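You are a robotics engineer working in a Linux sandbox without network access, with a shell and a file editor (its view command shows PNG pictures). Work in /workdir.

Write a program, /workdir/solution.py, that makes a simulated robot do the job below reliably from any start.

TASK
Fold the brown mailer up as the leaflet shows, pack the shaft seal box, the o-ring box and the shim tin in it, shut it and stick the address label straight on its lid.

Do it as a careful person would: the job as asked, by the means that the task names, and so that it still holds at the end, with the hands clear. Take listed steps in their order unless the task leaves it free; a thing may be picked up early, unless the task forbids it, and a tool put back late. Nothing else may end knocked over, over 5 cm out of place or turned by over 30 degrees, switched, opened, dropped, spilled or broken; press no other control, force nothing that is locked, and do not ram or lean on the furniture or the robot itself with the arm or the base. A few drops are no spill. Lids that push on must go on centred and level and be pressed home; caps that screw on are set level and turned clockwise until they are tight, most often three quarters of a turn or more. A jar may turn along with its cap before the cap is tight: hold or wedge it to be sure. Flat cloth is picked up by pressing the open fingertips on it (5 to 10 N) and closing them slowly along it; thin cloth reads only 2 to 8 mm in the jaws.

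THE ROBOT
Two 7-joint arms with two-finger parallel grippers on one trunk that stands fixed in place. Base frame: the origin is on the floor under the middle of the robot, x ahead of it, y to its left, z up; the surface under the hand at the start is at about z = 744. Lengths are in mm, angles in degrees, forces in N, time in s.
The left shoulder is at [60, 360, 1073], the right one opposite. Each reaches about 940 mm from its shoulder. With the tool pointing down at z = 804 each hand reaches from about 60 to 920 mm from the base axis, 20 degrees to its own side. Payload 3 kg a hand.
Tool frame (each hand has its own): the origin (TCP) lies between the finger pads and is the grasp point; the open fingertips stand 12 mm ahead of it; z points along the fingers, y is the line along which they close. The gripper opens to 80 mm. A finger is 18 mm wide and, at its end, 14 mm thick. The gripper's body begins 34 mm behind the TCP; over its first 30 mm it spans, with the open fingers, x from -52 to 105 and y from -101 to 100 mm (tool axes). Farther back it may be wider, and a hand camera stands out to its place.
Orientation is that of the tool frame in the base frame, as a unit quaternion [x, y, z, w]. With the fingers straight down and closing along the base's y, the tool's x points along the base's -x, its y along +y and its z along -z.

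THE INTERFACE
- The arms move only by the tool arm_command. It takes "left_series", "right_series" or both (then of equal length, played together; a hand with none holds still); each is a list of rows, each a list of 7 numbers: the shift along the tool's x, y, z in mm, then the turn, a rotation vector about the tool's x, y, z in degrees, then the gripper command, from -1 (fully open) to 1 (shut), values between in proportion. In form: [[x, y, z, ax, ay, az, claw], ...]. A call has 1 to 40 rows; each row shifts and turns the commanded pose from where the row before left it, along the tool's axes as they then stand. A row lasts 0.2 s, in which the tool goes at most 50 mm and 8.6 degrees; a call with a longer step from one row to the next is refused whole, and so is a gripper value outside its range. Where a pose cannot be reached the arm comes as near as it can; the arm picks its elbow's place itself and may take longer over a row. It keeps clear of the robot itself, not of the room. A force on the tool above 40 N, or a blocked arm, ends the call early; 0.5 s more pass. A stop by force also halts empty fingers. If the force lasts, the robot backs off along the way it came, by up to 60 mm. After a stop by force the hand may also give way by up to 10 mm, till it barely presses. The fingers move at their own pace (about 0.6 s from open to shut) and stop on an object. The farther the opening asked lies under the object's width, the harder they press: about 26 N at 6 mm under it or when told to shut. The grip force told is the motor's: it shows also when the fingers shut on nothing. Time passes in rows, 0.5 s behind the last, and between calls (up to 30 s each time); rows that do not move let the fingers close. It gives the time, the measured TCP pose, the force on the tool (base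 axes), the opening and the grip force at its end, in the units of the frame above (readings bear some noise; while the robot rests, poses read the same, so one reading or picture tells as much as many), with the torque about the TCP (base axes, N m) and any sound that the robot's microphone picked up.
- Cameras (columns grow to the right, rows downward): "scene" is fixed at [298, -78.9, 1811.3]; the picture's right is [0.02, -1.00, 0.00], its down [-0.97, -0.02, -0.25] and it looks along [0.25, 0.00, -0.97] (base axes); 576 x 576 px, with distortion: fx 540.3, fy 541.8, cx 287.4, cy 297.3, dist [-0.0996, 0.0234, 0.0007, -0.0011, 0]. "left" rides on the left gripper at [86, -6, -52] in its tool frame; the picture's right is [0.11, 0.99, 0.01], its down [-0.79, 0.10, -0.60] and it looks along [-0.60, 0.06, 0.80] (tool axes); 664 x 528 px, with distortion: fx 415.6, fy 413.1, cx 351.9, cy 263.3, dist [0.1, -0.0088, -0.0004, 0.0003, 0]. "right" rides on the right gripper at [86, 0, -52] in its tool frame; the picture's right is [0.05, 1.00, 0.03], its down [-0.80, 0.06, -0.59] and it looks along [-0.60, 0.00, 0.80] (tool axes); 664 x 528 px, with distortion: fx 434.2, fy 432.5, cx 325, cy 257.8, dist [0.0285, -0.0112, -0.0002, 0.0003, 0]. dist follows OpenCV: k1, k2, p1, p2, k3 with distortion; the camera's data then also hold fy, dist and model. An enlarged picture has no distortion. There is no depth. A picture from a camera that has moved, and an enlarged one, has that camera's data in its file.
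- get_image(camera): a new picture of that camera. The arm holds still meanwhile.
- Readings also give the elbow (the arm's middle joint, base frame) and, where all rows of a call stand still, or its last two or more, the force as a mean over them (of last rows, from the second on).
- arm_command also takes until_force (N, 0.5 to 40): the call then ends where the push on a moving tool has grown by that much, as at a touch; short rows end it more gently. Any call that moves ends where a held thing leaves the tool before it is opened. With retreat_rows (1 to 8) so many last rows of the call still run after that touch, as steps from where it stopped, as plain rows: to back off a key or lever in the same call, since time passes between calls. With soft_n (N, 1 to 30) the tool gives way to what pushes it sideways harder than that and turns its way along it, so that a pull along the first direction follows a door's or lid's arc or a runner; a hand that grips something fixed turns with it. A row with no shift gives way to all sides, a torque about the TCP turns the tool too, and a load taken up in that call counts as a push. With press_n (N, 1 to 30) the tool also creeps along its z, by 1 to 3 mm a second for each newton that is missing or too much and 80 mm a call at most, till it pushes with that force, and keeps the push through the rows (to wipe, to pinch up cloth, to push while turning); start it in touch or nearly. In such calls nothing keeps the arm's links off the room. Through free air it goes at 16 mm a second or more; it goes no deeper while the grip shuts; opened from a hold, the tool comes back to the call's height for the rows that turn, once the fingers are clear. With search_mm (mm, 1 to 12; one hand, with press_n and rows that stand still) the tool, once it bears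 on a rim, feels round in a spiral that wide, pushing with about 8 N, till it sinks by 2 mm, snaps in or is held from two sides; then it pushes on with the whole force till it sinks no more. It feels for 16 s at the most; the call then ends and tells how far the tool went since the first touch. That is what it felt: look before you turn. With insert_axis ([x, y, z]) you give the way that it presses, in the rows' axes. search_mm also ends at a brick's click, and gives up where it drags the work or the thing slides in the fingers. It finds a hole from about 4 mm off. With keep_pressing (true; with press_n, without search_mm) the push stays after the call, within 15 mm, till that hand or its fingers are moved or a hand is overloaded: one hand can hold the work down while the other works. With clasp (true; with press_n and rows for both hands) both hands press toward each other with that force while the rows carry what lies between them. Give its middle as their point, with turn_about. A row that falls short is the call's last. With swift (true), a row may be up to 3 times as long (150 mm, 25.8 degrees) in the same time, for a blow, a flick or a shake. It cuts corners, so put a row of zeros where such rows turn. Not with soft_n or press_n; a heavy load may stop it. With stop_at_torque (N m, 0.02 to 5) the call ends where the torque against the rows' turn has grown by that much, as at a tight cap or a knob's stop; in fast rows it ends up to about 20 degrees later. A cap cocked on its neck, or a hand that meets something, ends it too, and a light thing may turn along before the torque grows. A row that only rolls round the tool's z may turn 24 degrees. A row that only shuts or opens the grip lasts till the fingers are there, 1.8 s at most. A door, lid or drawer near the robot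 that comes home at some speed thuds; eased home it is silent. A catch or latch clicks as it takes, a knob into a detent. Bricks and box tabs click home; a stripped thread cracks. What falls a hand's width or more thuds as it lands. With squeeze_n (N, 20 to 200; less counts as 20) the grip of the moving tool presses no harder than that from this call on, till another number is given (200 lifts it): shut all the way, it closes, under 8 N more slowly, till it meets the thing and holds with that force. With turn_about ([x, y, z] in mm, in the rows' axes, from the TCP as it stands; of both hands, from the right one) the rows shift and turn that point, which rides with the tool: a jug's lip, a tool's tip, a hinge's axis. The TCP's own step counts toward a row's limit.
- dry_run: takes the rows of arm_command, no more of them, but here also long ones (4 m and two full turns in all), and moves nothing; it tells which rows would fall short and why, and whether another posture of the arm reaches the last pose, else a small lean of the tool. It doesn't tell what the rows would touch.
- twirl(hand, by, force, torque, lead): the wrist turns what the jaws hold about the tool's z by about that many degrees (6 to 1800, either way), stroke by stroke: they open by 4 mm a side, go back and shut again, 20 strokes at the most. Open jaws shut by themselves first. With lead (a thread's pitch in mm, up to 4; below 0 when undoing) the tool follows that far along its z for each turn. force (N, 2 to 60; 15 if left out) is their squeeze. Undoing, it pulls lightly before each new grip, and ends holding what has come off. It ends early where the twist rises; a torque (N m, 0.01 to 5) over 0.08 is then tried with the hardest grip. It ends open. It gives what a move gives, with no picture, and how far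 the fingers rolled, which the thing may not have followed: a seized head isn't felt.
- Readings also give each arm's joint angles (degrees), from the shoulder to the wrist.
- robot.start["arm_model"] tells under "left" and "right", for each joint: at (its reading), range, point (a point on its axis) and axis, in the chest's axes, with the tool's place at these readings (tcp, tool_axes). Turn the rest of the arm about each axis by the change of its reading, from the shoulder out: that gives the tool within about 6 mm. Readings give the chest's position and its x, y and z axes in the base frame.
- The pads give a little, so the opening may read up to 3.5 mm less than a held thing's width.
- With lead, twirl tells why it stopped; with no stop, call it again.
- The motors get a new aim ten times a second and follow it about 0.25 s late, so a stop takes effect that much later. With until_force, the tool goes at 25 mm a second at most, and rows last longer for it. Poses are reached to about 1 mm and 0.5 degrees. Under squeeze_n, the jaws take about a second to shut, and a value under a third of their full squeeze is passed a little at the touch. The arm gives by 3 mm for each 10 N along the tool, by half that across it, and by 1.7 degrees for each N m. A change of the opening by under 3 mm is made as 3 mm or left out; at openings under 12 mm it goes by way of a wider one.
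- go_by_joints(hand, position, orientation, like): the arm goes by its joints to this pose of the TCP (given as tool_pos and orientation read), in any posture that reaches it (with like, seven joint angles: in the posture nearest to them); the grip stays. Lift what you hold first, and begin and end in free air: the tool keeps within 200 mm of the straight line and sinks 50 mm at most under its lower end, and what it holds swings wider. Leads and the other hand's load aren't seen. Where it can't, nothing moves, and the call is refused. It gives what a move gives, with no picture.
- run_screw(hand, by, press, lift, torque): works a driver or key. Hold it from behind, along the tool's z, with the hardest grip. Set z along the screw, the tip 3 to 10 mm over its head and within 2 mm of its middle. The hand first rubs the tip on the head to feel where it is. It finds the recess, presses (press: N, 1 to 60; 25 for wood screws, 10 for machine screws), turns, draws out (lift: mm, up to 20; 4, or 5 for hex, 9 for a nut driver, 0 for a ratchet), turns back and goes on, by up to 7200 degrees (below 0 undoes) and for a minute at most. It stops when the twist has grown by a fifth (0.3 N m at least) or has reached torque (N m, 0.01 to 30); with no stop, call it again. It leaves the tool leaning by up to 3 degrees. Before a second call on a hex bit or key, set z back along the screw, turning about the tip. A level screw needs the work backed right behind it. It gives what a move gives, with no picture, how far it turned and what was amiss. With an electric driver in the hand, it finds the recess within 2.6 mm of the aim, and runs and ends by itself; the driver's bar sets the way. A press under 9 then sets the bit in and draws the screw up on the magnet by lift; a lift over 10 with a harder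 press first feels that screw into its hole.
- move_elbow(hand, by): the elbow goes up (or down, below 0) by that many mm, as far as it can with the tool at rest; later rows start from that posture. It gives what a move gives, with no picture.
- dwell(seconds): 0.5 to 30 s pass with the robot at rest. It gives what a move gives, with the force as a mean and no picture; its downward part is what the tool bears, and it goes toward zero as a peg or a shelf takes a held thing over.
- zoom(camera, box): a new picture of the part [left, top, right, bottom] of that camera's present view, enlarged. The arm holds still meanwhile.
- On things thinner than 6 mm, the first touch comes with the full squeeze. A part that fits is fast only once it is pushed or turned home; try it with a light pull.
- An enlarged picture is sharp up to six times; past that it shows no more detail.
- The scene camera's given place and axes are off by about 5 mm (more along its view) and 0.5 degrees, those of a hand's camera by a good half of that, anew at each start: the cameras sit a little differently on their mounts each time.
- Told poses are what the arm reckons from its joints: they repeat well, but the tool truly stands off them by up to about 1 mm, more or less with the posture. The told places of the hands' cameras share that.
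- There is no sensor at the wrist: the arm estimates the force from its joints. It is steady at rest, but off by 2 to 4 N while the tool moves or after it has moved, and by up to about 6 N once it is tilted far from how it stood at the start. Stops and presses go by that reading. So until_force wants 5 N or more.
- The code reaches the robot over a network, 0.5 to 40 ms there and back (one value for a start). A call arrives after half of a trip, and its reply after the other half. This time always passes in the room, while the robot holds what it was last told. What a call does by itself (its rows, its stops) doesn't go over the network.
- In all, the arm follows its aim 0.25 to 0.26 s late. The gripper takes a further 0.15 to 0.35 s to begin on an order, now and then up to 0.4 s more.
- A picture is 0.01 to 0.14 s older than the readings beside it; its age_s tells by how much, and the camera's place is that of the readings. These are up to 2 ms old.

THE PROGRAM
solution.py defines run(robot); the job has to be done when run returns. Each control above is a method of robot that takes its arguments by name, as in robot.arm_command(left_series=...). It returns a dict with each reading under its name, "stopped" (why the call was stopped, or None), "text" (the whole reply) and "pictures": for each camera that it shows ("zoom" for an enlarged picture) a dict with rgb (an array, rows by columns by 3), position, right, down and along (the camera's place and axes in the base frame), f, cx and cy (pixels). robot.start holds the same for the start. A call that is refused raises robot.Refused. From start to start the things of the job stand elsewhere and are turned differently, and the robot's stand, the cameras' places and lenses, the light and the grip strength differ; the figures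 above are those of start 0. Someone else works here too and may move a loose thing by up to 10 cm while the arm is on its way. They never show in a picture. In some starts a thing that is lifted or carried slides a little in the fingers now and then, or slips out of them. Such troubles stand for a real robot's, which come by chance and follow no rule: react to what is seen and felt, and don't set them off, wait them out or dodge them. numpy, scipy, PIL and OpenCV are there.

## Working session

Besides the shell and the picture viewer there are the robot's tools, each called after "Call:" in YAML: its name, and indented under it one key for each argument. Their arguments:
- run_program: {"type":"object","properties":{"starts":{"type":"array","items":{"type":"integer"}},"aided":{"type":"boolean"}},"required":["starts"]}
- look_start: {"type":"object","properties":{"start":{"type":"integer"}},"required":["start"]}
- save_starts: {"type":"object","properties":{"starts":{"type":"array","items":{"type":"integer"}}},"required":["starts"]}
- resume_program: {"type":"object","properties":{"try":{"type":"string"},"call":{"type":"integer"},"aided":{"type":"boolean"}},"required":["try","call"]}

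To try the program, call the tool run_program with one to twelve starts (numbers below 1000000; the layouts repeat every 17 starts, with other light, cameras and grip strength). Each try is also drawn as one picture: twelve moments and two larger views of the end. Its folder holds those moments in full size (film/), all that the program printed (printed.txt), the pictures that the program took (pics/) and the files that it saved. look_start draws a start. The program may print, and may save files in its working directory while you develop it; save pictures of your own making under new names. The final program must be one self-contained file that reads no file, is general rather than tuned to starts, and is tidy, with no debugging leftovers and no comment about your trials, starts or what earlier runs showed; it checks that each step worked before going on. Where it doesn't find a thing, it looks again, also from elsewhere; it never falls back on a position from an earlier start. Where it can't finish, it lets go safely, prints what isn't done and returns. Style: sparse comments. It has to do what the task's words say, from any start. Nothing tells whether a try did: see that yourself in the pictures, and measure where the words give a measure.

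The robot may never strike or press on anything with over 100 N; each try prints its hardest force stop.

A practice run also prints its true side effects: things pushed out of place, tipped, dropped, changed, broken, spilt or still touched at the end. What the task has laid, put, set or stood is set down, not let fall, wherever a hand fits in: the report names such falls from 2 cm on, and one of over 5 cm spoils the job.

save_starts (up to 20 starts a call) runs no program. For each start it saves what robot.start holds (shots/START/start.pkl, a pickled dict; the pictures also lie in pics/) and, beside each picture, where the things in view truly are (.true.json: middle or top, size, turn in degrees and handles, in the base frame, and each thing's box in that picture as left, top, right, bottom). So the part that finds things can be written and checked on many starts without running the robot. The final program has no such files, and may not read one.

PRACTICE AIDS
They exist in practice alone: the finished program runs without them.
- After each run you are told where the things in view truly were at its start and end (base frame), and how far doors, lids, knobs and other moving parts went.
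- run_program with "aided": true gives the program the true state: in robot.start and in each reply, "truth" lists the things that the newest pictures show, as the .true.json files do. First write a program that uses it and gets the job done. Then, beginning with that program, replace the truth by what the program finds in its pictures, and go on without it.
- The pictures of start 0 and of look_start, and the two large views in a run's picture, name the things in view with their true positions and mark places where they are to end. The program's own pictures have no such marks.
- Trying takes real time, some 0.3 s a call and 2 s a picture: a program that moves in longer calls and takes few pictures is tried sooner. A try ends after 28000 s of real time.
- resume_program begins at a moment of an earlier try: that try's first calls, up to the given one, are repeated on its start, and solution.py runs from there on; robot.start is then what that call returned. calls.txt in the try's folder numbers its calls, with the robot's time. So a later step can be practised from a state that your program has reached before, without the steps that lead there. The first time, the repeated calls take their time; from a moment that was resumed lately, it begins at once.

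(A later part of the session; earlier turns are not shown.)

```bash
cd /workdir && cat src/c_vision.py
```

```text
# ---------------------------------------------------------------- vision

def brownness(rgb):
    red, green = np.log(rgb[..., 0] / rgb[..., 1]), np.log(rgb[..., 1] / rgb[..., 2])
    return np.clip(np.minimum(red + green, 3 * np.minimum(red, green) + 0.15) / 0.52, 0, 1)


def without_print(image):
    return cv2.morphologyEx(np.clip(image, 0, 1), cv2.MORPH_CLOSE, np.ones((13, 13)))


def purpleness(rgb):
    red, green, blue = np.log(rgb + 0.04).transpose(2, 0, 1)
    return without_print(np.minimum(red + blue - 2 * green, 2 * (red - green)) / 0.55 - 0.1)


def greenness(rgb):
    red, green, blue = np.log(rgb + 0.04).transpose(2, 0, 1)
    return without_print(np.minimum(green - red, 2 * (green - blue)) / 0.5 - 0.1)


def paleness(rgb):
    return np.clip(rgb[..., 0], 0, 1.6)


def whiteness(rgb):
    return np.clip(rgb.min(-1), 0, 1.6)


def tinness(rgb):
    """High on the tin's cream top, low on its blue rim."""
    return 3 * np.clip(np.log(rgb[..., 0] / rgb[..., 2]), -0.2, 0.08) + 0.55 * np.clip(rgb[..., 2], 0.6, 1.1)


class View:
    """An undistorted picture, its colours given as multiples of the table's."""

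    def __init__(self, camera, picture, mount, balls):
        away = np.linalg.norm(balls[:, :3] - picture["position"], axis=1)
        if camera == "scene":  # the balls fit the arms only roughly, which shows near the lens
            balls = np.c_[balls[:, :3], balls[:, 3] + (450 - away).clip(0) / 6]
        self.camera, self.postures = camera, [balls[away > 30]]
        axes = np.column_stack([picture[k] for k in ("right", "down", "along")])
        self.told = pose(picture["position"], Rotation.from_matrix(axes).as_matrix())
        self.C = self.told @ nudge(mount)
        self.f = np.array([picture["f"], picture.get("fy", picture["f"])])
        self.centre = np.array([picture["cx"], picture["cy"]])
        rgb = np.asarray(picture["rgb"], np.float32) + 4
        self.size = np.array(rgb.shape[1::-1])
        if picture.get("dist") is not None:
            K = np.array([[self.f[0], 0, self.centre[0]], [0, self.f[1], self.centre[1]], [0, 0, 1]])
            maps = cv2.initUndistortRectifyMap(K, np.array(picture["dist"]), None, K, rgb.shape[1::-1], cv2.CV_32F)
            rgb = cv2.remap(rgb, *maps, cv2.INTER_LINEAR, borderMode=cv2.BORDER_REPLICATE)
        self.rgb = cv2.GaussianBlur(rgb, (0, 0), 0.6)

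    def usual_colour(self, points):
        """The median colour at the points, leaving out what is much browner than the rest."""
        seen = points[self.sees(points)]
        colours = self.sample(self.rgb, seen) if len(seen) > 30 else self.rgb.reshape(-1, 3)
        warmth = np.log(colours[:, 0] / colours[:, 2])
        return np.median(colours[warmth < max(0, np.percentile(warmth, 20)) + 0.25], 0)

    def project(self, points):
        P = apply(inv(self.C), points)
        return P[..., :2] / np.maximum(P[..., 2:], 1) * self.f + self.centre

    def sample(self, image, points):
        uv = self.project(points).astype(np.float32)
        out = cv2.remap(image, uv.reshape(len(uv), -1, 2), None, cv2.INTER_LINEAR, borderMode=cv2.BORDER_REPLICATE)
        return out.reshape(uv.shape[:-1] + image.shape[2:])

    def sees(self, points, margin=3):
        """Which points lie in the picture and are not hidden by the robot."""
        uv = self.project(points)
        rays, hidden = unit(points - self.C[:3, 3]), True
        for balls in self.postures:
            centres = balls[:, :3] - self.C[:3, 3]
            tangent = (centres ** 2).sum(1) - (balls[:, 3] + margin) ** 2
            hidden &= (rays @ centres.T > np.sqrt(tangent.clip(0))).any(-1)
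        return ((uv > 8) & (uv < self.size - 9)).all(-1) & ~hidden

    def fill(self, other):
        """Takes what lies behind or near the robot from another view of the same fixed camera."""
        uv = np.dstack(np.meshgrid(*map(np.arange, self.size)))
        points = apply(self.C, 1000 * np.dstack([(uv - self.centre) / self.f, np.ones(uv.shape[:2])]))
        here, there = (sum(view.sees(points, margin) for margin in (3, 20, 55)) for view in (self, other))
        shared = (self.rgb / other.rgb)[here * there > 0]
        self.rgb[there > here] = other.rgb[there > here] * (np.median(shared, 0) if len(shared) > 3000 else 1)
        self.postures += other.postures

    def plan(self, frame, xs, ys):
        """The picture laid on a plane, indexed by x and y, and where it is seen."""
        grid = apply(frame, np.stack(np.meshgrid(xs, ys, [0], indexing="ij"), -1)[:, :, 0])
        return self.sample(self.rgb, grid), self.sees(grid)

    def contour(self, body):
        """Points on each slab's outline in this view: the slab's number, the point, the way out."""
        eye, rows = self.C[:3, 3], []
        for k, (slab, T) in enumerate(body):
            sight = apply(inv(T), eye) - slab.edge
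            on = (sight * slab.side).sum(1) * (sight * slab.face).sum(1) < 0
            out = unit(np.cross(np.cross(slab.side[on], slab.face[on]), sight[on]))
            out *= np.sign((out * (slab.side + slab.face)[on]).sum(1))[:, None]
            rows.append((np.full(on.sum(), k), apply(T, slab.edge[on]), out @ T[:3, :3].T))
        index, points, out = map(np.concatenate, zip(*rows))
        seen = self.sees(points)
        return index[seen], points[seen], out[seen]

    def covered(self, body, points, through=False):
        """Which points lie behind the body; with `through`, also those in front of it."""
        eye = self.C[:3, 3]
        if through:
            points = eye + 5 * (points - eye)
        hidden = np.zeros(points.shape[:-1], bool)
        for slab, T in body:
            hidden |= slab.hides(apply(inv(T), eye), apply(inv(T), points))
        return hidden

    def edges(self, body, image, reach, behind=()):
        """How far outside the body's outline the image steps down, point by point."""
        index, points, out = self.contour(body)
        free = ~self.covered(body, points + 0.3 * out, True) & ~self.covered(body, points + 4 * out, True)
        free &= ~self.covered(behind, points)
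        index, points, out = index[free], points[free], out[free]
        pixel = np.linalg.norm(points - self.C[:3, 3], axis=1) / self.f[0]
        if not len(points):
            return index, points, out, pixel, pixel, pixel
        n = int(min(reach / np.median(pixel), 60)) + 4
        offsets = np.arange(-n, n + 1) * pixel[:, None]
        profile = self.sample(image, points[:, None] + offsets[..., None] * out[:, None])
        drop = (profile[:, :-4] + profile[:, 1:-3] - profile[:, 3:-1] - profile[:, 4:]) / 2
        best = 1 + (drop * (1 - 0.4 * np.abs(np.linspace(-1, 1, 2 * n - 3))))[:, 1:-1].argmax(1)
        a, b, c = (drop[np.arange(len(best)), best + i] for i in (-1, 0, 1))
        found = best + 2 - n + np.clip((c - a) / np.maximum(4 * b - 2 * a - 2 * c, 1e-6), -1, 1)
        return index, points, out, found * pixel, b, pixel


def fit(views, colour, build, guess, spread, reaches=(12, 6, 3, 2), behind=(), mounts=None):
    """Moves the body build(x) onto its outline in the views.

    Gives x, the share of the outline that was found where it should be, and the outline's seen points.
    With mounts(x), the cameras' own offsets are fitted too.
    """
    guess, spread = np.array(guess, float), np.array(spread, float)
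    images = [colour(view.rgb) for view in views]

    def cameras(x):
        return [view.told @ nudge(mounts(x)[view.camera]) if mounts else view.C for view in views]

    def scaled(body):
        return np.array([T * np.r_[slab.corners.max(0) - slab.corners.min(0), 1] for slab, T in body])

    def residuals(x):
        frames = scaled(build(x))
        return np.concatenate([np.einsum("ni,nij,nj->n", plane @ inv(C), frames[index], local)
                               for C, (index, local, plane) in zip(cameras(x), marks)])

    x = guess.copy()
    for reach in reaches:
        body, marks, strength, noise = build(x), [], [], []
        inverse = np.linalg.inv(scaled(body))
        for view, image, view.C in zip(views, images, cameras(x)):
            index, points, out, offset, drop, pixel = view.edges(body, image, reach, behind)
            local = np.einsum("nij,nj->ni", inverse[index], np.c_[points, np.ones(len(points))])
            marks.append((index, local, np.c_[out, -(out * points).sum(1) - offset] @ view.C))
            strength.append(np.clip((drop - 0.1) / 0.2, 0, 1))
            noise.append(0.5 + 0.5 * pixel)
        strength, noise = np.concatenate(strength), np.concatenate(noise)
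        if len(noise) < 12:
            return guess, 0.0, 0
        r = residuals(x)
        J = np.transpose([(residuals(x + 0.01 * e) - r) / 0.01 for e in np.eye(len(x))])
        change = np.zeros(len(x))
        for scale in (reach, reach / 2, reach / 4, reach / 4):
            w = strength / (2 * noise) ** 2 / (1 + ((r + J @ change) / np.maximum(scale, noise)) ** 2) ** 2
            change = np.linalg.solve(J.T * w @ J + np.diag(spread ** -2), (guess - x) / spread ** 2 - J.T * w @ r)
        x += change
    return x, np.mean((strength > 0.3) & (np.abs(r + J @ change) < 1 + noise)), len(noise)


def search(view, colour, body, around, span, yaws, mm, margin, count=1):
    """The likeliest level poses of a body within `span` of a point, with their scores, best first."""
    xs, ys = (np.arange(-v, v, mm) for v in span)
    rgb, seen = view.plan(pose(around), xs, ys)
    image = np.where(seen, colour(rgb) - 0.5, 0).astype(np.float32)
    eye, scores = view.C[:3, 3] - around, []
    for yaw in yaws:
        shadows = [apply(level(0, 0, 0, yaw) @ T, slab.corners) - eye for slab, T in body]
        shadows = [(eye - P * eye[2] / P[:, 2:])[:, [1, 0]] / mm for P in shadows]
        n = int(np.abs(np.vstack(shadows)).max() + margin / mm) + 2
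        mask = np.ones((2 * n + 1, 2 * n + 1), np.uint8)
        for P in shadows:
            cv2.fillConvexPoly(mask, cv2.convexHull(np.round(8 * (P + n)).astype(np.int32)), 0, shift=3)
        inside = cv2.dilate(mask, None) == 0
        ring = (mask > 0) & (cv2.distanceTransform(mask, cv2.DIST_L2, 3) <= margin / mm)
        scores.append(cv2.filter2D(image, -1, inside / inside.sum() - ring / ring.sum(),
                                   borderType=cv2.BORDER_CONSTANT))
    best, which, found = np.max(scores, 0), np.argmax(scores, 0), []
    for _ in range(count):
        i, j = np.unravel_index(best.argmax(), best.shape)
        found.append((float(best[i, j]), np.r_[around + [xs[i], ys[j], 0], yaws[which[i, j]]]))
        cv2.circle(best, (int(j), int(i)), int(30 / mm), -1, -1)
    return found


def find_table(views, z):
    """The table's frame, on its front edge with x pointing inward."""
    xs, ys, lines = np.arange(190, 520, 2), np.arange(-142, 560, 8), []
    for yaw in np.arange(-25, 25.1, 0.5):
        front = 0
        for view in views:
            rgb, seen = view.plan(level(0, 0, z, yaw), xs, ys)
            seen &= np.subtract.outer(xs * cs(yaw)[0], ys * cs(yaw)[1]) > 215  # beyond the robot's stand
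            seen &= cv2.dilate(brownness(rgb), np.ones((7, 1))) < 0.6
            shade = np.log(rgb) @ [[0.33, 2, 1], [0.33, -2, 1], [0.33, 0, -2]]
            rise = np.clip(shade[3:] - shade[:-3], -0.08, 0.08) * (seen[3:] & seen[:-3])[..., None]
            front += np.linalg.norm(rise.mean(1), axis=1)
        lines.append((front.max(), yaw, front))
    top, yaw, front = max(lines, key=lambda line: line[0])
    near = np.flatnonzero((front > 0.6 * top) & (np.abs(xs[3:] - xs[3 + front.argmax()]) < 25))
    return level(0, 0, z, yaw) @ pose(xs[near[-1]] * X)


def find_leaflet(view, table, beyond):
    """A slab round the leaning leaflet, whose foot is the first long step to a light shade beyond this depth."""
    xs, ys, lines, plain = np.arange(300, 800, 2), np.arange(-600, 600, 8), [], []
    for yaw in np.arange(-10, 10.1, 0.5):
        rgb, seen = view.plan(table @ level(0, 0, 0, yaw), xs, ys)
        seen &= cv2.dilate(brownness(rgb), np.ones((7, 1))) < 0.5
        light, seen = np.log(rgb.min(-1).clip(0.7)), seen[3:] & seen[:-3]
        rise = np.clip(light[3:] - light[:-3], 0, 0.2) * seen
        mean = cv2.blur(rise, (45, 1))
        middle = apply(level(0, 0, 0, yaw), np.outer(xs[3:], X) + np.outer(ys[mean.argmax(1)], Y))
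        lines.append(np.c_[mean.max(1), middle[:, :2], ys[mean.argmax(1)]])
        plain.extend(cv2.dilate(rise + ~seen, np.ones((7, 5))) < 0.1)
    strength, depth, across, along = np.vstack(lines).T
    strength *= depth > beyond
    nearest = depth[strength >= 0.6 * strength.max()].min()
    k = np.argmax(strength * (depth < nearest + 30))
    beside = ys[plain[k]] - along[k]
    right, left = beside[beside < -150].max(initial=-800), beside[beside > 150].min(initial=800)
    foot = table @ pose((depth[k] - 28, across[k] + (left + right) / 2, 0), rot(Y, -54))
    return block(330, left - right + 30, -300, 0, 200), foot @ pose(165 * X)


def scan(views, M, folds, name, angles):
    """The angle at which one fold, with all that hangs on it, best explains the pictures."""
    moving = [name]
    for other, panel in PANELS.items():
        if panel[0] in moving:
            moving.append(other)
    scores = np.zeros(len(angles))
    for i, angle in enumerate(angles):
        body = mailer_body(M, {**folds, name: angle})
        for view in views:
            _, points, out = view.contour([part for part, other in zip(body, PANELS) if other in moving])
            if len(points):
                rgb = view.sample(view.rgb, points[:, None] + np.arange(-4.5, 5, 1.5)[:, None] * out[:, None])
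                contrast = np.abs(np.log(rgb[:, 3:-1] / rgb[:, 1:-3])).max((1, 2))
                shown, free = ~view.covered(body, points + 0.5 * out), ~view.covered(body, points + 4 * out, True)
                brown = brownness(rgb) > 0.45
                scores[i] += (shown * (np.clip(contrast / 0.25, 0, 1) - 0.5)).sum()
                scores[i] -= 1.5 * (~brown[:, :3].any(1) | free & brown[:, -2:].all(1)).sum()
    return float(angles[np.argmax(scores - 0.05 * np.abs(angles - folds[name]))])
```

```bash
cd /workdir && cat src/a_geom.py; cat dev/vt.py; cat dev/hook.py; cat dev/build.py
```

```text
"""Folds a roll-end mailer from its flat blank, packs three parts in it, shuts it and labels it.

Lengths are in mm and angles in degrees; poses are 4 x 4 matrices. The mailer's frame lies in the
middle of its floor panel, with x to its right, y toward the lid's hinge and z up.
"""
import itertools
import re
from contextlib import contextmanager, suppress

import cv2
import numpy as np
from scipy.spatial.transform import Rotation

HANDS = ("left", "right")
OTHER = {"left": "right", "right": "left"}
OUTWARD = {"left": 1, "right": -1}
X, Y, Z = np.eye(3)


class Trouble(Exception):
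    """A step went wrong; it may be tried again."""


class OutOfReach(Trouble):
    """An arm fell short of a pose."""


class Slipped(Trouble):
    """A part left the jaws on its way."""


class Stuck(Exception):
    """The job cannot go on."""


def require(condition, failure):
    if not condition:
        raise Trouble(failure)


# ---------------------------------------------------------------- geometry

def unit(v):
    v = np.asarray(v, float)
    return v / np.linalg.norm(v, axis=-1, keepdims=True)


def cs(angle):
    return np.cos(np.radians(angle)), np.sin(np.radians(angle))


def wrap(angle, period=360):
    return (angle + period / 2) % period - period / 2


def rot(axis, angle):
    x, y, z = unit(axis)
    c, s = cs(angle)
    K = np.array([[0, -z, y], [z, 0, -x], [-y, x, 0]])
    return np.eye(3) + s * K + (1 - c) * K @ K


def pose(p=(0, 0, 0), R=np.eye(3)):
    T = np.eye(4)
    T[:3, :3], T[:3, 3] = R, p
    return T


def level(x, y, z, yaw):
    return pose((x, y, z), rot(Z, yaw))


def yaw_of(T):
    return np.degrees(np.arctan2(T[1, 0], T[0, 0]))


def hinge(point, axis, angle):
    R = rot(axis, angle)
    return pose(point - R @ point, R)


def inv(T):
    return pose(-T[:3, :3].T @ T[:3, 3], T[:3, :3].T)


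def apply(T, points):
    return np.asarray(points, float) @ T[:3, :3].T + T[:3, 3]


def shift(T, x=0, y=0, z=0):
    return pose((x, y, z)) @ T


def up(T, by):
    return shift(T, z=by)


def back(T, by):
    return T @ pose(-by * Z)


def step(A, B):
    D = inv(A) @ B
    return D[:3, 3], Rotation.from_matrix(D[:3, :3]).as_rotvec(degrees=True)


def nudge(six):
    return pose(six[:3], Rotation.from_rotvec(six[3:], degrees=True).as_matrix())


def arc(f, a, b, pitch=8):
    return [f(v) for v in np.linspace(a, b, 1 + max(1, int(np.ceil(abs(b - a) / pitch))))[1:]]


def aimed(z, x):
    z = unit(z)
    x = unit(x - z * np.dot(x, z))
    return np.column_stack([x, np.cross(z, x), z])


def hand(point, camera=(0, -1), lean=(0, 0), at=(0, 0, 12)):
    """The pose that puts the tool's point `at` on `point`, fingers down, the wrist leaning toward `lean`."""
    R = aimed(-Z, np.array([*camera, 0.0]))
    if np.any(lean):
        R = rot((-lean[1], lean[0], 0), np.hypot(*lean)) @ R
    return pose(point - R @ at, R)


class Slab:
    """A convex outline in the xy plane, extruded from z = low to high."""

    def __init__(self, outline, low, high, pitch=6):
        P = np.array(outline, float)
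        P = P[cv2.convexHull(P.astype(np.float32), returnPoints=False).ravel()]
        foot, top = (np.c_[P, np.full(len(P), z)] for z in (low, high))
        sides = unit(np.cross(np.roll(top, -1, 0) - top, Z))
        self.corners = np.vstack([foot, top])
        self.normals = np.vstack([sides, Z, -Z])
        self.offsets = (self.corners @ self.normals.T).max(0)
        samples = []
        for i, side in enumerate(sides):
            j = (i + 1) % len(P)
            for a, b, face in ((top[i], top[j], Z), (foot[i], foot[j], -Z), (foot[i], top[i], sides[i - 1])):
                n = int(np.linalg.norm(b - a) / pitch + 0.3)
                samples += [(a + (b - a) * (k + 0.5) / n, side, face) for k in range(n)]
        self.edge, self.side, self.face = np.array(samples).transpose(1, 0, 2)

    def distance(self, points):
        return (points @ self.normals.T - self.offsets).max(-1)

    def hides(self, eye, points):
        """Which of the points lie behind the slab, as seen from the eye."""
        rate = (points - eye) @ self.normals.T + 1e-9
        t = (self.offsets - self.normals @ eye) / rate
        enter = np.where(rate < 0, t, 0).max(-1).clip(0)
        return enter < np.where(rate > 0, t, 1).min(-1).clip(max=1)


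def block(length, width, low, high, pitch=3):
    return Slab([(a * length / 2, b * width / 2) for a in (-1, 1) for b in (-1, 1)], low, high, pitch)


def disc(diameter, low, high):
    return Slab(np.transpose(cs(np.arange(0, 360, 10))) * diameter / 2, low, high, 3)


# ---------------------------------------------------------------- the mailer

def mailer_panels():
    """name: (parent, a point of the crease, the way from the crease into the panel, slab)"""
    def both(*half):
        return [(s * x, y) for x, y in half for s in (1, -1)]

    panels = {
        "floor": (None, (0, 0), (0, 1), both((93, -59), (93, 59))),
        "front": ("floor", (0, -59), (0, -1), both((90, -121.5), (90, -59))),
        "back": ("floor", (0, 59), (0, 1), both((90, 59), (90, 122))),
        "lid": ("back", (0, 122), (0, 1), both((82.3, 122), (82.3, 236.4))),
        "tuck": ("lid", (0, 236.4), (0, 1),
                 both((77, 236.4), (77, 271), (75.3, 279), (70.6, 286.2), (63.4, 291), (55, 292.6))),
    }
    ear = [(89.7, 62), (140, 62), (143.7, 66), (143.7, 104), (119, 117.5), (89.7, 119.5)]
    wing = [(82.3, 124.5), (90, 125.6), (100, 130), (109, 136.5), (118, 146), (126, 156.5), (135.3, 172),
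            (135.3, 210.5), (82.3, 229.7)]
    for s in (1, -1):
        for name, parent, outline in (
                ("front ear", "front", [(x, -y) for x, y in ear]),
                ("back ear", "back", ear),
                ("wing", "lid", wing),
                ("side", "floor", [(93, -60.3), (156.2, -60.3), (156.2, 60.3), (93, 60.3)]),
                ("rim", ("side", s), [(156.2, -56.4), (162.8, -56), (162.8, 56), (156.2, 56.4)]),
                ("liner", ("rim", s), [(162.8, -56), (222.8, -53), (222.8, 53), (162.8, 56)])):
            panels[name, s] = (parent, (s * outline[0][0], 0), (s, 0), [(s * x, y) for x, y in outline])
    return {name: (parent, np.r_[point, 0.0], np.cross(np.r_[way, 0], Z), Slab(outline, -1.5, 1.5))
            for name, (parent, point, way, outline) in panels.items()}


PANELS = mailer_panels()


def panel_frames(M, folds):
    frames = {None: M}
    for name, (parent, point, axis, _) in PANELS.items():
        angle = folds.get(name)
        frames[name] = frames[parent] @ hinge(point, axis, angle) if angle else frames[parent]
    return frames


def mailer_body(M, folds):
    frames = panel_frames(M, folds)
    return [(panel[3], frames[name]) for name, panel in PANELS.items()]
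import sys,pickle,glob,time
src=''.join(open(f).read() for f in sorted(glob.glob('/workdir/src/*.py')))
exec(compile(src,'/workdir/tmp/all.py','exec')); open('/workdir/tmp/all.py','w').write(src)
np.set_printoptions(precision=1,suppress=True,linewidth=220)
def overlay(v,body,col=(0,0,255),im=None,vis=True):
    if im is None: im=np.clip(v.rgb*130,0,255).astype(np.uint8)[...,::-1].copy()
    i,p,o=v.contour(body)
    if vis and len(p): p=p[~v.covered(body,p+0.5*o)]
    for u in v.project(p): cv2.circle(im,(int(u[0]*16),int(u[1]*16)),14,col,-1,cv2.LINE_AA,4)
    return im
def sheet(ims,cols,w,f='/workdir/tmp/a.png'):
    ims=[cv2.resize(i,(w,int(i.shape[0]*w/i.shape[1])),interpolation=cv2.INTER_AREA) for i in ims]; h=max(i.shape[0] for i in ims)
    ims=[np.vstack([i,np.zeros((h-i.shape[0],w,3),np.uint8)]) for i in ims]
    while len(ims)%cols: ims.append(0*ims[0])
    cv2.imwrite(f,np.vstack([np.hstack(ims[r:r+cols]) for r in range(0,len(ims),cols)]))
import json
def run_views(run):
    d=pickle.load(open(f'/workdir/runs/{run}/looks.pkl','rb'))
    fs=sorted((f for f in glob.glob(f'/workdir/runs/{run}/pics/*.png') if '/000_' not in f), key=lambda f:int(f.split('/')[-1].split('_')[0]))
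    fs=fs[len(fs)-len(d['views']):]
    class L(dict):
        def __missing__(s,n):
            for v,f in zip(d['views'],fs):
                if v['n']==n:
                    p=json.load(open(f[:-3]+'json')); p['rgb']=cv2.imread(f)[...,::-1]
                    w=View(v['camera'],p,v['mount'],v['balls']); w.rgb/=v['white']; w.file=f; w.n=n; w.truth=v.get('truth'); return w
    return L(),d
def state(run,i): return pickle.load(open(f'/workdir/runs/{run}/state_{i}.pkl','rb'))


# ======== development hook ========
import builtins, pickle, base64, traceback, time as _time
np.set_printoptions(precision=1, suppress=True, linewidth=250)
_log = open('log.txt', 'w'); _moves = open('moves.txt', 'w')
def print(*a):
    import sys
    if str(a[0]).startswith('Trying'): a = ('  #%d !!' % R.n, a[0].split(': ',1)[1], *[f.name for f in traceback.extract_tb(sys.exc_info()[2])][2:-2])
    if str(a[0]).startswith('Not done'): a = ('NOT DONE',)
    builtins.print(*a, file=_log, flush=True)
    if '!!' in str(a[0]):
        FAILS.append(1)
        if len(FAILS) >= MAXFAIL: raise SystemExit
FAILS = []; MAXFAIL = 6
TN = {'front':'front wall','back':'back wall','lid':'lid','tuck':'tuck flap'}; SN = {'front':'F','back':'B','lid':'L','tuck':'T'}
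for _s,_n in ((1,'right'),(-1,'left')):
    for a,b,c in (('front ear','front ear','fe'),('back ear','back ear','be'),('wing','lid wing','w'),('side','outer wall','s'),('rim','wall top','r'),('liner','inner wall','i')):
        TN[a,_s] = _n+' '+b; SN[a,_s] = c+_n[0].upper()
class Proxy:
    def __init__(s, robot):
        s.r = robot; s.start = dict(robot.start); s.Refused = robot.Refused; s.n = 0; s.truth = {}; s.t = 0; s.eat(robot.start)
    def eat(s, r):
        t = r.get('truth') or []
        for x in (t['things'] if isinstance(t, dict) else t): s.truth[x['name']] = {**x, 'n': s.n}
        s.t = r.get('time', s.t)
    def __getattr__(s, name):
        def call(**k):
            r = getattr(s.r, name)(**k); s.n += 1; s.eat(r)
            if r.get('heard') and 'click' not in r['heard']: print('  #%d heard' % s.n, r['heard'])
            if r.get('stopped'): print('  #%d STOP' % s.n, r['stopped'].replace('stopped in ','').replace('the force on the tool passed its limit at ','').split('(the readings')[0].split(';')[0][:100])
            if 'out of reach' in r['text'] and name != 'move_elbow': print('  #%d SHORT' % s.n, [(h, I(r[h+'_joint angles']), r['text'].split(h+' hand out of reach')[1].split('\n')[0].split('(',1)[-1][-90:]) for h in HANDS if h+' hand out of reach' in r['text']])
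            if 'left_tool_pos' in r:
                Mi = np.eye(4) if B.M is None else inv(B.M); o = ''
                for h in HANDS:
                    T = pose(r[h+'_tool_pos'], Rotation.from_quat(r[h+'_orientation']).as_matrix())
                    o += ' %s%s f%s g%.0f j%.0f' % (h[0].upper() if h+'_series' in k or k.get('hand')==h else h[0], I(apply(Mi@T, 12*Z)), I(Mi[:3,:3]@r[h+'_ft_force']), r[h+'_grip_width'], B.arms.chain[h].slack(np.array(r[h+'_joint angles'])))
                m = s.truth.get('brown mailer'); f = s.folds(s.n)
                if m and m['n']==s.n: o += ' M%s/%.0f t%s' % (I(apply(Mi, m['centre'])), wrap(m['yaw']+yaw_of(Mi)), m['tilt'])
                last = getattr(s, 'last', None) if 'last' in s.__dict__ else {}
                o += ' ' + ' '.join('%s%.0f' % (SN[k], v) for k, v in f.items() if abs(v-last.get(k,0)) > 1.5)
                s.last = {**last, **{k:v for k,v in f.items() if abs(v-last.get(k,0)) > 1.5}}
                builtins.print('#%d %s%s' % (s.n, '' if name=='arm_command' else name, o), file=_moves, flush=True)
            return r
        return call
    def folds(s, since):
        return {k: s.truth['brown mailer '+v]['now'] for k, v in TN.items() if s.truth.get('brown mailer '+v, {'n':-9})['n'] >= since}
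def I(v): return '(' + ','.join('%.0f' % x for x in v) + ')'
def say(w, *keys):
    A = B.arms; Mi = inv(B.M); f = R.folds(R.n)
    print(w, *['%s%s f%s g%.1f' % (h[0], apply(Mi@A.at(h), 12*Z), I(Mi[:3,:3]@A.reading[h+'_ft_force']), A.width(h)) for h in HANDS if h in keys], *['%s%.1f' % (SN[k], v) for k, v in f.items() if SN[k] in keys], A.reading.get('heard') or '')
def PM(M): return I([*M[:2,3], yaw_of(M)])
LOOKS = []; VIEWS = []
def wrap_method(cls, name):
    def deco(f):
        old = getattr(cls, name); setattr(cls, name, lambda self, *a, **k: f(old, self, *a, **k))
    return deco
@wrap_method(Bench, 'view')
def _(old, b, *a, **k):
    v = old(b, *a, **k); v.n = R.n; VIEWS.append(dict(n=R.n, camera=v.camera, mount=b.mounts[v.camera], white=b.white[v.camera], balls=np.vstack([b.arms.balls(h)[0] for h in HANDS]), truth={k:t for k,t in R.truth.items() if not k.startswith('brown mailer ')})); return v
@wrap_method(Bench, 'fit_mailer')
def _(old, b, *a, **k):
    r = old(b, *a, **k); b.shares.append(r[0]); return r
@wrap_method(Bench, 'look')
def _(old, b, *a):
    n0, v0, M0, f0, doubtful = R.n, len(VIEWS), b.M, dict(b.folds), dict(b.doubtful); b.shares = []
    try: old(b, *a)
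    finally:
        tf = R.folds(n0); m = R.truth.get('brown mailer'); o = ''
        LOOKS.append(dict(n=n0, views=VIEWS[v0:], M=M0, folds=f0, doubtful=doubtful, z=b.z, true=tf, m=m, behind=[*b.part_bodies(), *b.arms.fixtures.values()][:0], result=(b.M, dict(b.folds))))
        if m and m['n'] >= n0:
            e = np.r_[apply(inv(b.M), m['centre'])[:2], wrap(m['yaw']-yaw_of(b.M))]
            if np.abs(e).max() > 1.5 or m['tilt']: o += ' ERR%s t%s' % (e, m['tilt'])
        mv = np.concatenate(step(M0, b.M))[[0,1,5]]
        if np.abs(mv).max() > 2: o += ' moved' + I(mv)
        for k, v in b.folds.items():
            bad = k in tf and abs(tf[k]-v) > (12 if k[0] in ('rim','liner') else 4)
            if k in (doubtful or {}) or bad: o += ' %s%.0f' % (SN[k], v) + ('/%.0f' % tf[k] if k in tf else '') + '!'*bool(bad)
        if o or min(b.shares or [0]) < 0.8: print('  #%d look %s%s' % (n0, ','.join('%.2f' % x for x in b.shares), o))
@wrap_method(Thing, 'find')
def _(old, t, views, *a, **k):
    ok = old(t, views, *a, **k); tr = R.truth.get(t.name); o = ''
    if ok and tr:
        e = np.r_[apply(t.T, t.size[2]/2*Z) - tr['centre'], wrap(yaw_of(t.T)-tr['yaw'], t.period or 1e-3)]; es = t.size - tr['size']
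        if np.abs(e).max() > 3 or np.abs(es[not t.period:]).max() > 3: o = 'err %s size %s' % (I(e), I(es))
    if o or not ok: print('  #%d find %s %s %s' % (R.n, t.name, ok, o))
    return ok
@wrap_method(Bench, 'route')
def _(old, b, goal):
    if PM(goal) != getattr(b, 'last_goal', ''): print('  #%d route %s -> %s' % (R.n, PM(b.M), PM(goal)))
    b.last_goal = PM(goal); return old(b, goal)
@wrap_method(Bench, 'free_spot')
def _(old, b, part, *a):
    T = old(b, part, *a); print('  #%d aside %s %s -> %s' % (R.n, part.name, PM(part.T), PM(T))); return T
_fit = fit
def fit(views, colour, *a, **k):
    r = _fit(views, colour, *a, **k)
    if colour is whiteness and len(r[0]) == 5: print('  #%d in hand' % R.n, r[0], '%.2f %d' % r[1:], B.label.grip[0], int(B.label.grip[1]))
    if colour is whiteness and len(r[0]) == 4: print('  #%d on lid' % R.n, r[0], '%.2f %d' % r[1:])
    return r
_press_home = press_home
def press_home(b):
    try: _press_home(b)
    finally:
        m, l = R.truth.get('brown mailer'), R.truth.get('address label')
        print('  label', np.concatenate(step(b.M, b.label.T))[[0,1,5]], l and np.concatenate(step(level(*m['centre'], m['yaw']), level(*l['centre'], l['yaw'])))[[0,1,5]])
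@wrap_method(Arms, 'feel')
def _(old, a, tools):
    r = old(a, tools); m = R.truth.get('brown mailer'); print('  #%d feel' % R.n, *['%.1f' % v for v in r.values()], 'z%.1f/%s' % (B.z, m and m['centre'][2]-1.5)); return r
IK = []; STEP = [0]
@wrap_method(Arms, 'play')
def _(old, a, paths, options):
    q0 = {h: a.joints(h) for h in paths}
    try: return old(a, paths, options)
    finally:
        if B.table is not None: IK.append({**dump(B), 'step': STEP[0], 'folds': dict(B.folds)})
def dump(b):
    S = {k: getattr(b, k, None) for k in ('mounts','white','z','M','table','folds','first_places')}
    S['lgrip'] = b.label.grip; S['things'] = [(t.T, t.size) for t in b.parts+[b.label]]; S['loose'] = [p in b.loose for p in b.parts]
    S['arms'] = dict(aim=dict(b.arms.aim), gap=dict(b.arms.gap), table=b.arms.table)
    S['fix'] = {k: (v[0].corners, v[1]) for k, v in b.arms.fixtures.items()}
    S['start'] = {k: R.start[k] for k in ('arm_model','chest position','chest axes')}; S['n'] = R.n
    S['reading'] = {k: v for k, v in b.arms.reading.items() if k not in ('pictures','truth')}
    return S
_persist = persist
def persist(bench, name, *a):
    if name == 'let go': return _persist(bench, name, *a)
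    i = [s[0] for s in _plan(bench)].index(name)
    print('[%d] #%d t%.0f' % (i, R.n, R.t), PM(bench.table)+' z%.1f' % bench.z if i==1 else '')
    pickle.dump({**dump(bench), 'step': i}, open('state_%d.pkl' % i, 'wb'))
    STEP[0] = i
    if i > LAST: raise SystemExit
    return _persist(bench, name, *a)
_plan, _run, _Bench = plan, run, Bench
def run(robot):
    global R, B, plan, Bench
    R = Proxy(robot); first = 0
    if STATE:
        S = pickle.loads(base64.b64decode(STATE)); R.n = S['n']; first = S['step']
        R.start = {**S['reading'], **R.start, **S['start']}; R.start['pictures'] = R.get_image(camera='scene')['pictures']
    B = _Bench(R); Bench = lambda robot: B; Bench.survey = _Bench.survey
    if STATE:
        for k in ('mounts','white','z','M','table','folds','first_places'): setattr(B, k, S[k])
        for t, (T, size) in zip(B.parts+[B.label], S['things']): t.T, t.size = T, size
        B.loose = [p for p, l in zip(B.parts, S['loose']) if l]; B.arms.__dict__.update(S['arms'])
        B.arms.fixtures = {k: (Slab(c[:, :2], c[:,2].min(), c[:,2].max(), 50), T) for k, (c, T) in S['fix'].items()}
        B.bare = [B.view('scene')]; B.label.grip = S.get('lgrip') or label_reach(B)
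    plan = lambda b: _plan(b)[first:]
    t0 = _time.time()
    try: _run(R)
    except SystemExit: pass
    except BaseException: print(traceback.format_exc()[-900:])
    print('end #%d t%.0f cpu %.0f real %.0f' % (R.n, R.t, _time.process_time(), _time.time()-t0))
    pickle.dump(dict(looks=LOOKS, views=VIEWS, ik=IK), open('looks.pkl', 'wb'))
import sys,glob,base64,pickle
# build.py final | LAST [try step]
src=''.join(open(f).read() for f in sorted(glob.glob('/workdir/src/*.py')))
if sys.argv[1]!='final':
    st=None
    if len(sys.argv)>2:
        if sys.argv[3][0]=='@': raw=pickle.dumps([s for s in pickle.load(open(f'/workdir/runs/{sys.argv[2]}/looks.pkl','rb'))['ik'] if s['n']==int(sys.argv[3][1:])][0])
        else: raw=open(glob.glob(f'/workdir/runs/{sys.argv[2]}/state_{sys.argv[3]}.pkl')[0],'rb').read()
        st=base64.b64encode(raw); print('resume at call',pickle.loads(raw)['n'])
    src+=f'\nLAST={sys.argv[1]}\nSTATE={st!r}\n'+open('/workdir/dev/hook.py').read()
if len(sys.argv)>4: src+=open(sys.argv[4]).read()
compile(src,'solution.py','exec'); open('/workdir/solution.py','w').write(src)
```

```bash
cd /workdir && ls runs | tail -16; ls runs/125_start830022/pics | awk -F_ '$1>555' | grep png | tr '\n' ' '; cat runs/125_start830022/printed.txt; sed -n 550,580p runs/125_start830022/calls.txt | cut -c1-150
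```

```text
124_start1038
124_start1040
124_start1055
125_start830016
125_start830017
125_start830018
125_start830019
125_start830020
125_start830021
125_start830022
125_start830023
125_start830024
125_start830025
125_start830026
125_start830027
126_start830023
556_zoom.png 557_left.png 558_right.png 561_left.png 568_zoom.png 569_left.png 570_right.png 576_left.png 577_zoom.png 578_left.png 579_right.png 582_left.png 593_left.png 594_zoom.png 595_left.png 596_right.png 600_zoom.png 601_left.png 602_right.png 605_left.png 607_left.png 611_left.png 615_left.png 621_right.png 627_scene.png 633_left.png 635_left.png 641_left.png 645_left.png 650_right.png 657_scene.png 662_left.png 664_left.png 670_left.png 674_left.png 680_right.png 688_scene.png 693_zoom.png 694_left.png 695_right.png 700_left.png 702_left.png 708_left.png 712_left.png 718_right.png 725_scene.png 730_left.png 732_left.png 738_left.png 742_left.png 747_right.png 754_scene.png 758_zoom.png 759_left.png 760_right.png 765_left.png 767_left.png 773_left.png 777_left.png 782_right.png 789_scene.png While packing, the shaft seal box slipped out
Trying to pack the shaft seal box: the shaft seal box is not in the mailer
While packing, the shim tin slipped out
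Trying to pack the shim tin: the shim tin is not in the mailer
Trying to pack the shim tin: the shim tin is not found
Trying to pack the shim tin: the shim tin is not found
Trying to pack the shim tin: the shim tin is not found
Not done: pack the shim tin; shut the lid; lay the label on the lid; press label and lid down
550 833.8 s get_image
551 833.9 s get_image
552 834.8 s arm_command
553 836.9 s arm_command
554 836.9 s get_image
555 839.3 s arm_command
556 839.4 s get_image
557 841.0 s arm_command
558 841.9 s arm_command
559 844.2 s arm_command
560 844.3 s get_image
561 846.1 s arm_command
562 847.0 s arm_command
563 849.3 s arm_command
564 849.4 s get_image
565 851.2 s arm_command
566 852.7 s arm_command
567 854.7 s arm_command
568 855.6 s arm_command
569 855.6 s get_image
570 857.7 s arm_command
571 860.6 s arm_command
572 862.5 s arm_command
573 863.6 s arm_command
574 866.5 s arm_command
575 866.5 s get_image
576 867.5 s move_elbow
577 870.7 s arm_command
578 872.6 s arm_command
579 873.7 s move_elbow
580 876.0 s arm_command
```

```bash
cd /workdir && cat src/b_arms.py | sed -n 1,400p
```

```text
# ---------------------------------------------------------------- the arms

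HAND_BALLS = np.array([(0, y, -56, 22) for y in np.linspace(-81, 81, 7)]
                      + [(0, y, -76, 29) for y in np.linspace(-72, 72, 5)]
                      + [(97, -5, -62, 22), (97, 5, -62, 22), (60, 0, -84, 14), (-38, 0, -64, 21), (0, 0, -135, 48)])
FINGER_BALLS = np.array([(0, s * y, z, r) for s in (1, -1) for y, z, r in ((8, 3, 9), (10, -10, 11), (12, -25, 13))])


def hand_balls(tools, gap):
    balls = np.vstack([FINGER_BALLS + np.sign(FINGER_BALLS) * [0, gap / 2, 0, 0], HAND_BALLS])
    centres = balls[:, :3] @ tools[:, :3, :3].transpose(0, 2, 1) + tools[:, None, :3, 3]
    return np.dstack([centres, np.tile(balls[:, 3], (len(tools), 1))])


def clearance(balls, body):
    """For each set of balls (x, y, z, radius), its distance from a list of placed slabs."""
    least = np.full(len(balls), 999.0)
    for slab, T in body:
        least = np.minimum(least, (slab.distance(apply(inv(T), balls[..., :3])) - balls[..., 3]).min(1))
    return least


def apart(a, b):
    squares = ((a[..., :3] ** 2).sum(-1)[:, :, None] + (b[..., :3] ** 2).sum(-1)[:, None]
               - 2 * a[..., :3] @ b[..., :3].transpose(0, 2, 1))
    return (np.sqrt(squares.clip(0)) - a[:, :, None, 3] - b[:, None, :, 3]).min((1, 2))


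class Chain:
    """One arm's kinematics, for many postures at once."""

    EASY = np.array([-18, 50, 57, 128, -65, 50, 10.0])
    PULL = np.array([0.05, 0.4, 0.4, 0.05, 0.3, 0.2, 0.03])
    ROOMY = np.array([16, 34, 16, 16, 16, 18, 16])

    def __init__(self, start, name):
        model = start["arm_model"][name]
        chest = pose(start["chest position"], Rotation.from_matrix(np.transpose(start["chest axes"])).as_matrix())
        self.zero = np.array(model["at"])
        self.low, self.high = np.transpose(model["range"])
        self.least = np.maximum(self.low, [-180, 0, -180, 42, -180, 0, -165])  # shoulder, elbow and wrist flip over
        self.most = self.high - [0, 0, 0, 12, 0, 0, 0]  # the forearm nears the shoulder before the elbow's stop
        self.points, self.axes = apply(chest, model["point"]), unit(model["axis"]) @ chest[:3, :3].T
        self.tool = chest @ pose(model["tcp"], Rotation.from_matrix(np.transpose(model["tool_axes"])).as_matrix())
        self.shoulder = self.balls(self.EASY[None], 0)[:, len(HAND_BALLS) + len(FINGER_BALLS):][:, :3]

    def forward(self, q):
        turns = Rotation.from_rotvec(((q - self.zero)[..., None] * self.axes).reshape(-1, 3), degrees=True)
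        turns = turns.as_matrix().reshape(-1, 7, 3, 3)
        T, points, axes = np.tile(np.eye(4), (len(q), 1, 1)), [], []
        for j in range(7):
            points.append(T[:, :3, :3] @ self.points[j] + T[:, :3, 3])
            axes.append(T[:, :3, :3] @ self.axes[j])
            T[:, :3, :3] = T[:, :3, :3] @ turns[:, j]
            T[:, :3, 3] = points[j] - T[:, :3, :3] @ self.points[j]
        return T @ self.tool, np.stack(points, 1), np.stack(axes, 1)

    def solve(self, goals, q=None, rounds=45):
        """Joint angles for the poses, and by how much they miss. Many rounds also ease the posture."""
        goals = np.asarray(goals)
        q = np.tile(self.EASY if q is None else q, (len(goals), 1))
        for left in range(rounds, 0, -1):
            T, points, axes = self.forward(q)
            twist = Rotation.from_matrix(goals[:, :3, :3] @ T[:, :3, :3].transpose(0, 2, 1)).as_rotvec()
            error = np.c_[(goals[:, :3, 3] - T[:, :3, 3]) / 300, twist][..., None]
            Jt = np.dstack([np.cross(axes, T[:, None, :3, 3] - points) / 300, axes])
            J = Jt.transpose(0, 2, 1)
            ease = self.PULL * (self.EASY - q) + 4 * (q.clip(self.least + 22, self.high - 22) - q)
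            ease = np.radians(ease)[..., None] * 0.2 * (left > 6)
            change = np.degrees(ease + Jt @ np.linalg.solve(J @ Jt + 1e-3 * np.eye(6), error - J @ ease))[..., 0]
            q = (q + change * 20 / np.abs(change).max(1, keepdims=True).clip(20)).clip(self.low, self.high)
        return q, 300 * np.linalg.norm(error, axis=(1, 2))

    def follow(self, q, path):
        """Joint angles along the path, by how much they miss, and the rows at which the elbow has to swing."""
        angles, misses, pauses, limits = [], [], [], self.ROOMY
        for row, T in enumerate(path):
            (q,), (miss,) = self.solve([T], q, 3)
            cramped = self.margins(q) < limits
            if cramped.any():
                (eased,), (error,) = self.solve([T], q, 30)
                if (self.margins(eased) - self.margins(q))[cramped].max() > 3:
                    q, miss = eased, error
                    pauses.append(row)
                limits = np.minimum(self.ROOMY, self.margins(q) - 2)
            angles.append(q)
            misses.append(miss)
        return np.array(angles), np.array(misses), pauses

    def curve(self, q, a, b):
        """Poses between a, which is near the posture q, and b as the joints turn evenly."""
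        ends = self.solve([a], q, 6)[0][0], self.solve([b], rounds=20)[0][0]
        return self.forward(np.linspace(*ends, 6)[1:-1])[0]

    def margins(self, q):
        return np.minimum(q - self.least, self.most - q) * [1, 1, 1, 2, 1, 1, 1]

    def slack(self, q):
        return self.margins(q).min(-1)

    def balls(self, q, gap, tools=None):
        T, P, A = self.forward(q)
        T = T if tools is None else np.asarray(tools)
        z = T[:, :3, 2]
        forearm = A[:, 4] * np.sign((A[:, 4] * (P[:, 4] - P[:, 3])).sum(1, keepdims=True))
        links = ((P[:, 0] - 200 * Z, P[:, 0], 70, 3), (P[:, 1], P[:, 2], 66, 5), (P[:, 3], P[:, 3], 68, 1),
                 (P[:, 4] - 384 * forearm, P[:, 4], 60, 8), (P[:, 4] - 30 * A[:, 5], P[:, 4] + 30 * A[:, 5], 60, 2),
                 (T[:, :3, 3] - 242 * z, T[:, :3, 3] - 162 * z, 50, 3))
        arm = [np.dstack([np.linspace(a, b, n, axis=1), np.full((len(q), n), r)]) for a, b, r, n in links]
        return np.concatenate([hand_balls(T, gap)] + arm, 1)


class Arms:
    """Moves the hands along poses, clear of each other and of the hard things in `fixtures`."""

    def __init__(self, robot):
        self.robot, self.reading = robot, robot.start
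        self.chain = {h: Chain(robot.start, h) for h in HANDS}
        self.aim = {h: self.at(h) for h in HANDS}
        self.gap = {h: min(self.width(h), 80) for h in HANDS}
        self.fixtures = {"stand": (block(330, 1000, -60, 0, 50), pose(self.chain["left"].points[0] * Z - 333 * Z))}
        self.table = 760
        self.heard = ""

    def at(self, h):
        return pose(self.reading[h + "_tool_pos"], Rotation.from_quat(self.reading[h + "_orientation"]).as_matrix())

    def joints(self, h):
        return np.array(self.reading[h + "_joint angles"], float)

    def width(self, h):
        return self.reading[h + "_grip_width"]

    def balls(self, h):
        return self.chain[h].balls(self.joints(h)[None], self.width(h), [self.at(h)])

    def room(self, h, balls, body):
        return np.minimum(apart(balls, self.balls(OTHER[h])), clearance(balls, [*self.fixtures.values(), *body]))

    def sweep(self, paths):
        """Each arm's balls along the paths, and the room left at each step."""
        balls = {h: self.balls(h) for h in HANDS}
        for h, path in paths.items():
            balls[h] = self.chain[h].balls(self.chain[h].follow(self.joints(h), path)[0], self.gap[h], path)
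        room = apart(*balls.values())
        for h in paths:
            room = np.minimum(room, clearance(balls[h], self.fixtures.values()))
        return balls, room

    def split(self, ways, mm, deg):
        """Cuts ways of equal length into rows, the hands keeping time."""
        paths = {h: [self.aim[h]] for h in ways}
        count = len(next(iter(ways.values())))
        for i, (far, wide) in enumerate(zip(np.broadcast_to(mm, count), np.broadcast_to(deg, count))):
            steps = {h: np.concatenate(step(paths[h][-1], ways[h][i])) for h in ways}
            n = int(1 + max(max(np.linalg.norm(d[:3]) / far, np.linalg.norm(d[3:]) / wide) for d in steps.values()))
            for h, path in paths.items():
                path += [path[-1] @ nudge(steps[h] * (k + 1) / n) for k in range(n)]
        return {h: path[1:] for h, path in paths.items()}

    def move(self, ways, mm=45, deg=8, gap=None, rest=0, **options):
        if gap is not None:
            self.gap.update({h: float(np.clip(gap, 0, 80)) for h in ways})
        paths = self.split(ways, mm, deg)
        balls, room = self.sweep({h: [self.aim[h]] + path for h, path in paths.items()})
        require(room.min() > min(-12, room[0] - 4), "an arm has no room to move")
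        low = np.min([(balls[h][..., 2] - balls[h][..., 3]).min(1) for h in paths], 0) - self.table
        tight = (np.minimum(room[1:], room[:-1]) < 35) | (low[1:] < 12)
        paths = self.split(paths, np.where(tight, 16, 49), np.where(tight, 4.1, 8.5))
        paths = {h: path + path[-1:] * rest for h, path in paths.items()}
        intended, stops = dict(self.aim), 0
        while any(paths.values()):
            count = min([self.prepare(h, path[:40]) for h, path in paths.items()])
            done = self.play({h: path[:count] for h, path in paths.items()}, options)
            intended.update({h: path[done - 1] for h, path in paths.items() if h in ways})
            paths = {h: path[done:] for h, path in paths.items()}
            if self.reading["stopped"]:
                stops += 1
                require(stops < 4 and not re.search("other arm|outside", self.reading["stopped"]), "an arm is blocked")
                if stops > 1 and "robot's body" in self.reading["stopped"]:
                    raise OutOfReach("an arm is too near the robot's body")
                # A stop slackens both hands: creep back to where they were, then go on.
                count = 1 + len(next(iter(paths.values())))
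                pace = np.where(np.arange(count) < 3, 2.5, 49)
                paths = self.split({h: [T] + paths[h] if h in ways else [T] * count for h, T in intended.items()},
                                   pace, pace.clip(0, 8.5))

    def prepare(self, h, path):
        """Gets the elbow ready for the path and tells how many of its rows the arm can then follow."""
        _, misses, pauses = self.chain[h].follow(self.joints(h), path)
        if 0 in pauses:
            self.swing_elbow(h, path[0])
        if misses[0] > 25:
            raise OutOfReach("a pose is out of reach")
        return min([row for row in [*pauses, *np.flatnonzero(misses > 25)] if row] + [len(path)])

    def play(self, paths, options):
        """Sends one call and tells how many of its rows are done."""
        def off(h, T):
            return np.abs(np.concatenate(step(self.at(h), T))).max()

        series = {}
        for h, path in paths.items():
            series[h + "_series"] = [np.r_[np.concatenate(step(A, B)), 1 - self.gap[h] / 40].tolist()
                                     for A, B in zip([self.aim[h]] + path, path)]
        self.note(self.robot.arm_command(**series, **options))
        if self.reading["stopped"]:
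            row = re.search(r"row (\d+)", self.reading["stopped"])
            return min(max(1, int(row[1]) - 1), len(path)) if row else len(path)
        short = [h for h, path in paths.items() if h + " hand out of reach" in self.reading["text"]
                 or off(h, path[-1]) > 8 + 0.3 * np.linalg.norm(self.reading[h + "_ft_force"])]
        self.aim.update({h: self.at(h) if h in short else path[-1] for h, path in paths.items()})
        if any(off(h, paths[h][-1]) > 8 for h in short):
            raise OutOfReach("a pose was out of reach")
        return len(path)

    def note(self, reading):
        self.reading = reading
        self.heard += reading.get("heard") or ""
        if reading["stopped"]:
            self.aim = {h: self.at(h) for h in HANDS}

    def go(self, h, way=None, **how):
        way = self.aim[h] if way is None else way
        self.move({h: np.reshape(way, (-1, 4, 4))}, **how)

    def feel(self, tools):
        """Presses the fingertips on a surface that they should just touch, and tells how much higher it is."""
        self.move({h: [up(T, 10)] for h, T in tools.items()}, mm=30)
        self.move({h: [up(T, -5)] for h, T in tools.items()}, mm=0.8, rest=2)
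        return {h: self.at(h)[2, 3] - T[2, 3] for h, T in tools.items()}

    def choose(self, h, ways, gap, body):
        """The first way that is in reach and clear of the body, else the least bad."""
        faults = []
        for way in ways:
            path = [self.aim[h]] + self.split({h: way}, 25, 8)[h]
            q, miss, _ = self.chain[h].follow(self.joints(h), path)
            room = self.room(h, self.chain[h].balls(q, gap, path), body)
            count = 4 * np.arange(len(room))
            wanted = np.minimum(25, np.minimum(room[0] + count, room[-1] + count[::-1]) - 5)
            slack = self.chain[h].slack(q)
            lacks = ((wanted - room).max() / 4, 2 * (wanted.clip(max=2) - room).max(), (miss.max() - 5) / 3,
                     min(8, slack[0]) - slack.min())
            faults.append(np.linalg.norm(np.clip(lacks, 0, None)))
            if faults[-1] == 0:
                break
        return ways[int(np.argmin(faults))]

    def swing_elbow(self, h, T):
        """Moves the elbow up or down to where it is best for the nearby pose T."""
        chain = self.chain[h]
        postures = np.vstack([chain.solve([T], self.joints(h), rounds)[0] for rounds in (4, 8, 45)])
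        start, first, end = chain.forward(postures)[1][:, 3, 2]
        worthwhile = np.abs(postures[2] - postures[0]).max() > min(chain.slack(postures[0]) - 12, 14)
        if worthwhile and (first - start) * (end - start) > 0:
            with suppress(self.robot.Refused):
                self.note(self.robot.move_elbow(hand=h, by=float(end - start)))

    def unwind(self, h, T, body, stretch=0):
        """Goes by the joints to the easiest posture at the pose T, if that is a change and safe; tells if it did."""
        chain, now = self.chain[h], self.joints(h)
        (easy,), (miss,) = chain.solve([T])
        if miss > 2 or chain.slack(easy) < 4 or np.abs(easy - now).max() < 25:
            return False
        # An elbow that is stretched on the way keeps the hand high.
        postures = np.array([q - stretch * np.eye(7)[3] for q in (now, easy) if stretch] + [easy])
        balls = chain.balls(np.vstack(np.linspace([now, *postures[:-1]], postures, 15, axis=1)), self.gap[h])
        room = self.room(h, balls, body).clip(max=(balls[..., 2] - balls[..., 3]).min(1) - self.table)
        if room.min() < (0 if stretch else min(20, room[0] - 2)):
            return False
        for q, tool in zip(postures, [*chain.forward(postures)[0][:-1], T]):
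            try:
                self.note(self.robot.go_by_joints(hand=h, position=tool[:3, 3].tolist(), like=q.tolist(),
                                                  orientation=Rotation.from_matrix(tool[:3, :3]).as_quat().tolist()))
            except self.robot.Refused:
                return False
            require(not self.reading["stopped"], "an arm was stopped")
            self.aim[h] = tool
        return True

    def strain(self, tools, gaps):
        """How awkward each set of hand poses is (0 is easy, 20 is hardly possible), and the arms' balls."""
        cost, balls = 0, {}
        for h, poses in tools.items():
            q, miss = self.chain[h].solve(poses, rounds=30)
            balls[h] = self.chain[h].balls(q, gaps[h], poses)
            cost += ((20 - self.chain[h].slack(q)).clip(0) / 3) ** 2 + 10 * (miss - 1).clip(0, 10)
            room = clearance(balls[h], self.fixtures.values())
            cost += ((30 - room).clip(0) / 6) ** 2 + 4 * (4 - room).clip(0)
            cost += ((75 - apart(balls[h], self.chain[OTHER[h]].shoulder)).clip(0) / 6) ** 2
        if len(balls) > 1:
            cost += ((20 - apart(*balls.values())).clip(0) / 6) ** 2
        return cost, np.concatenate(list(balls.values()), 1)
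```

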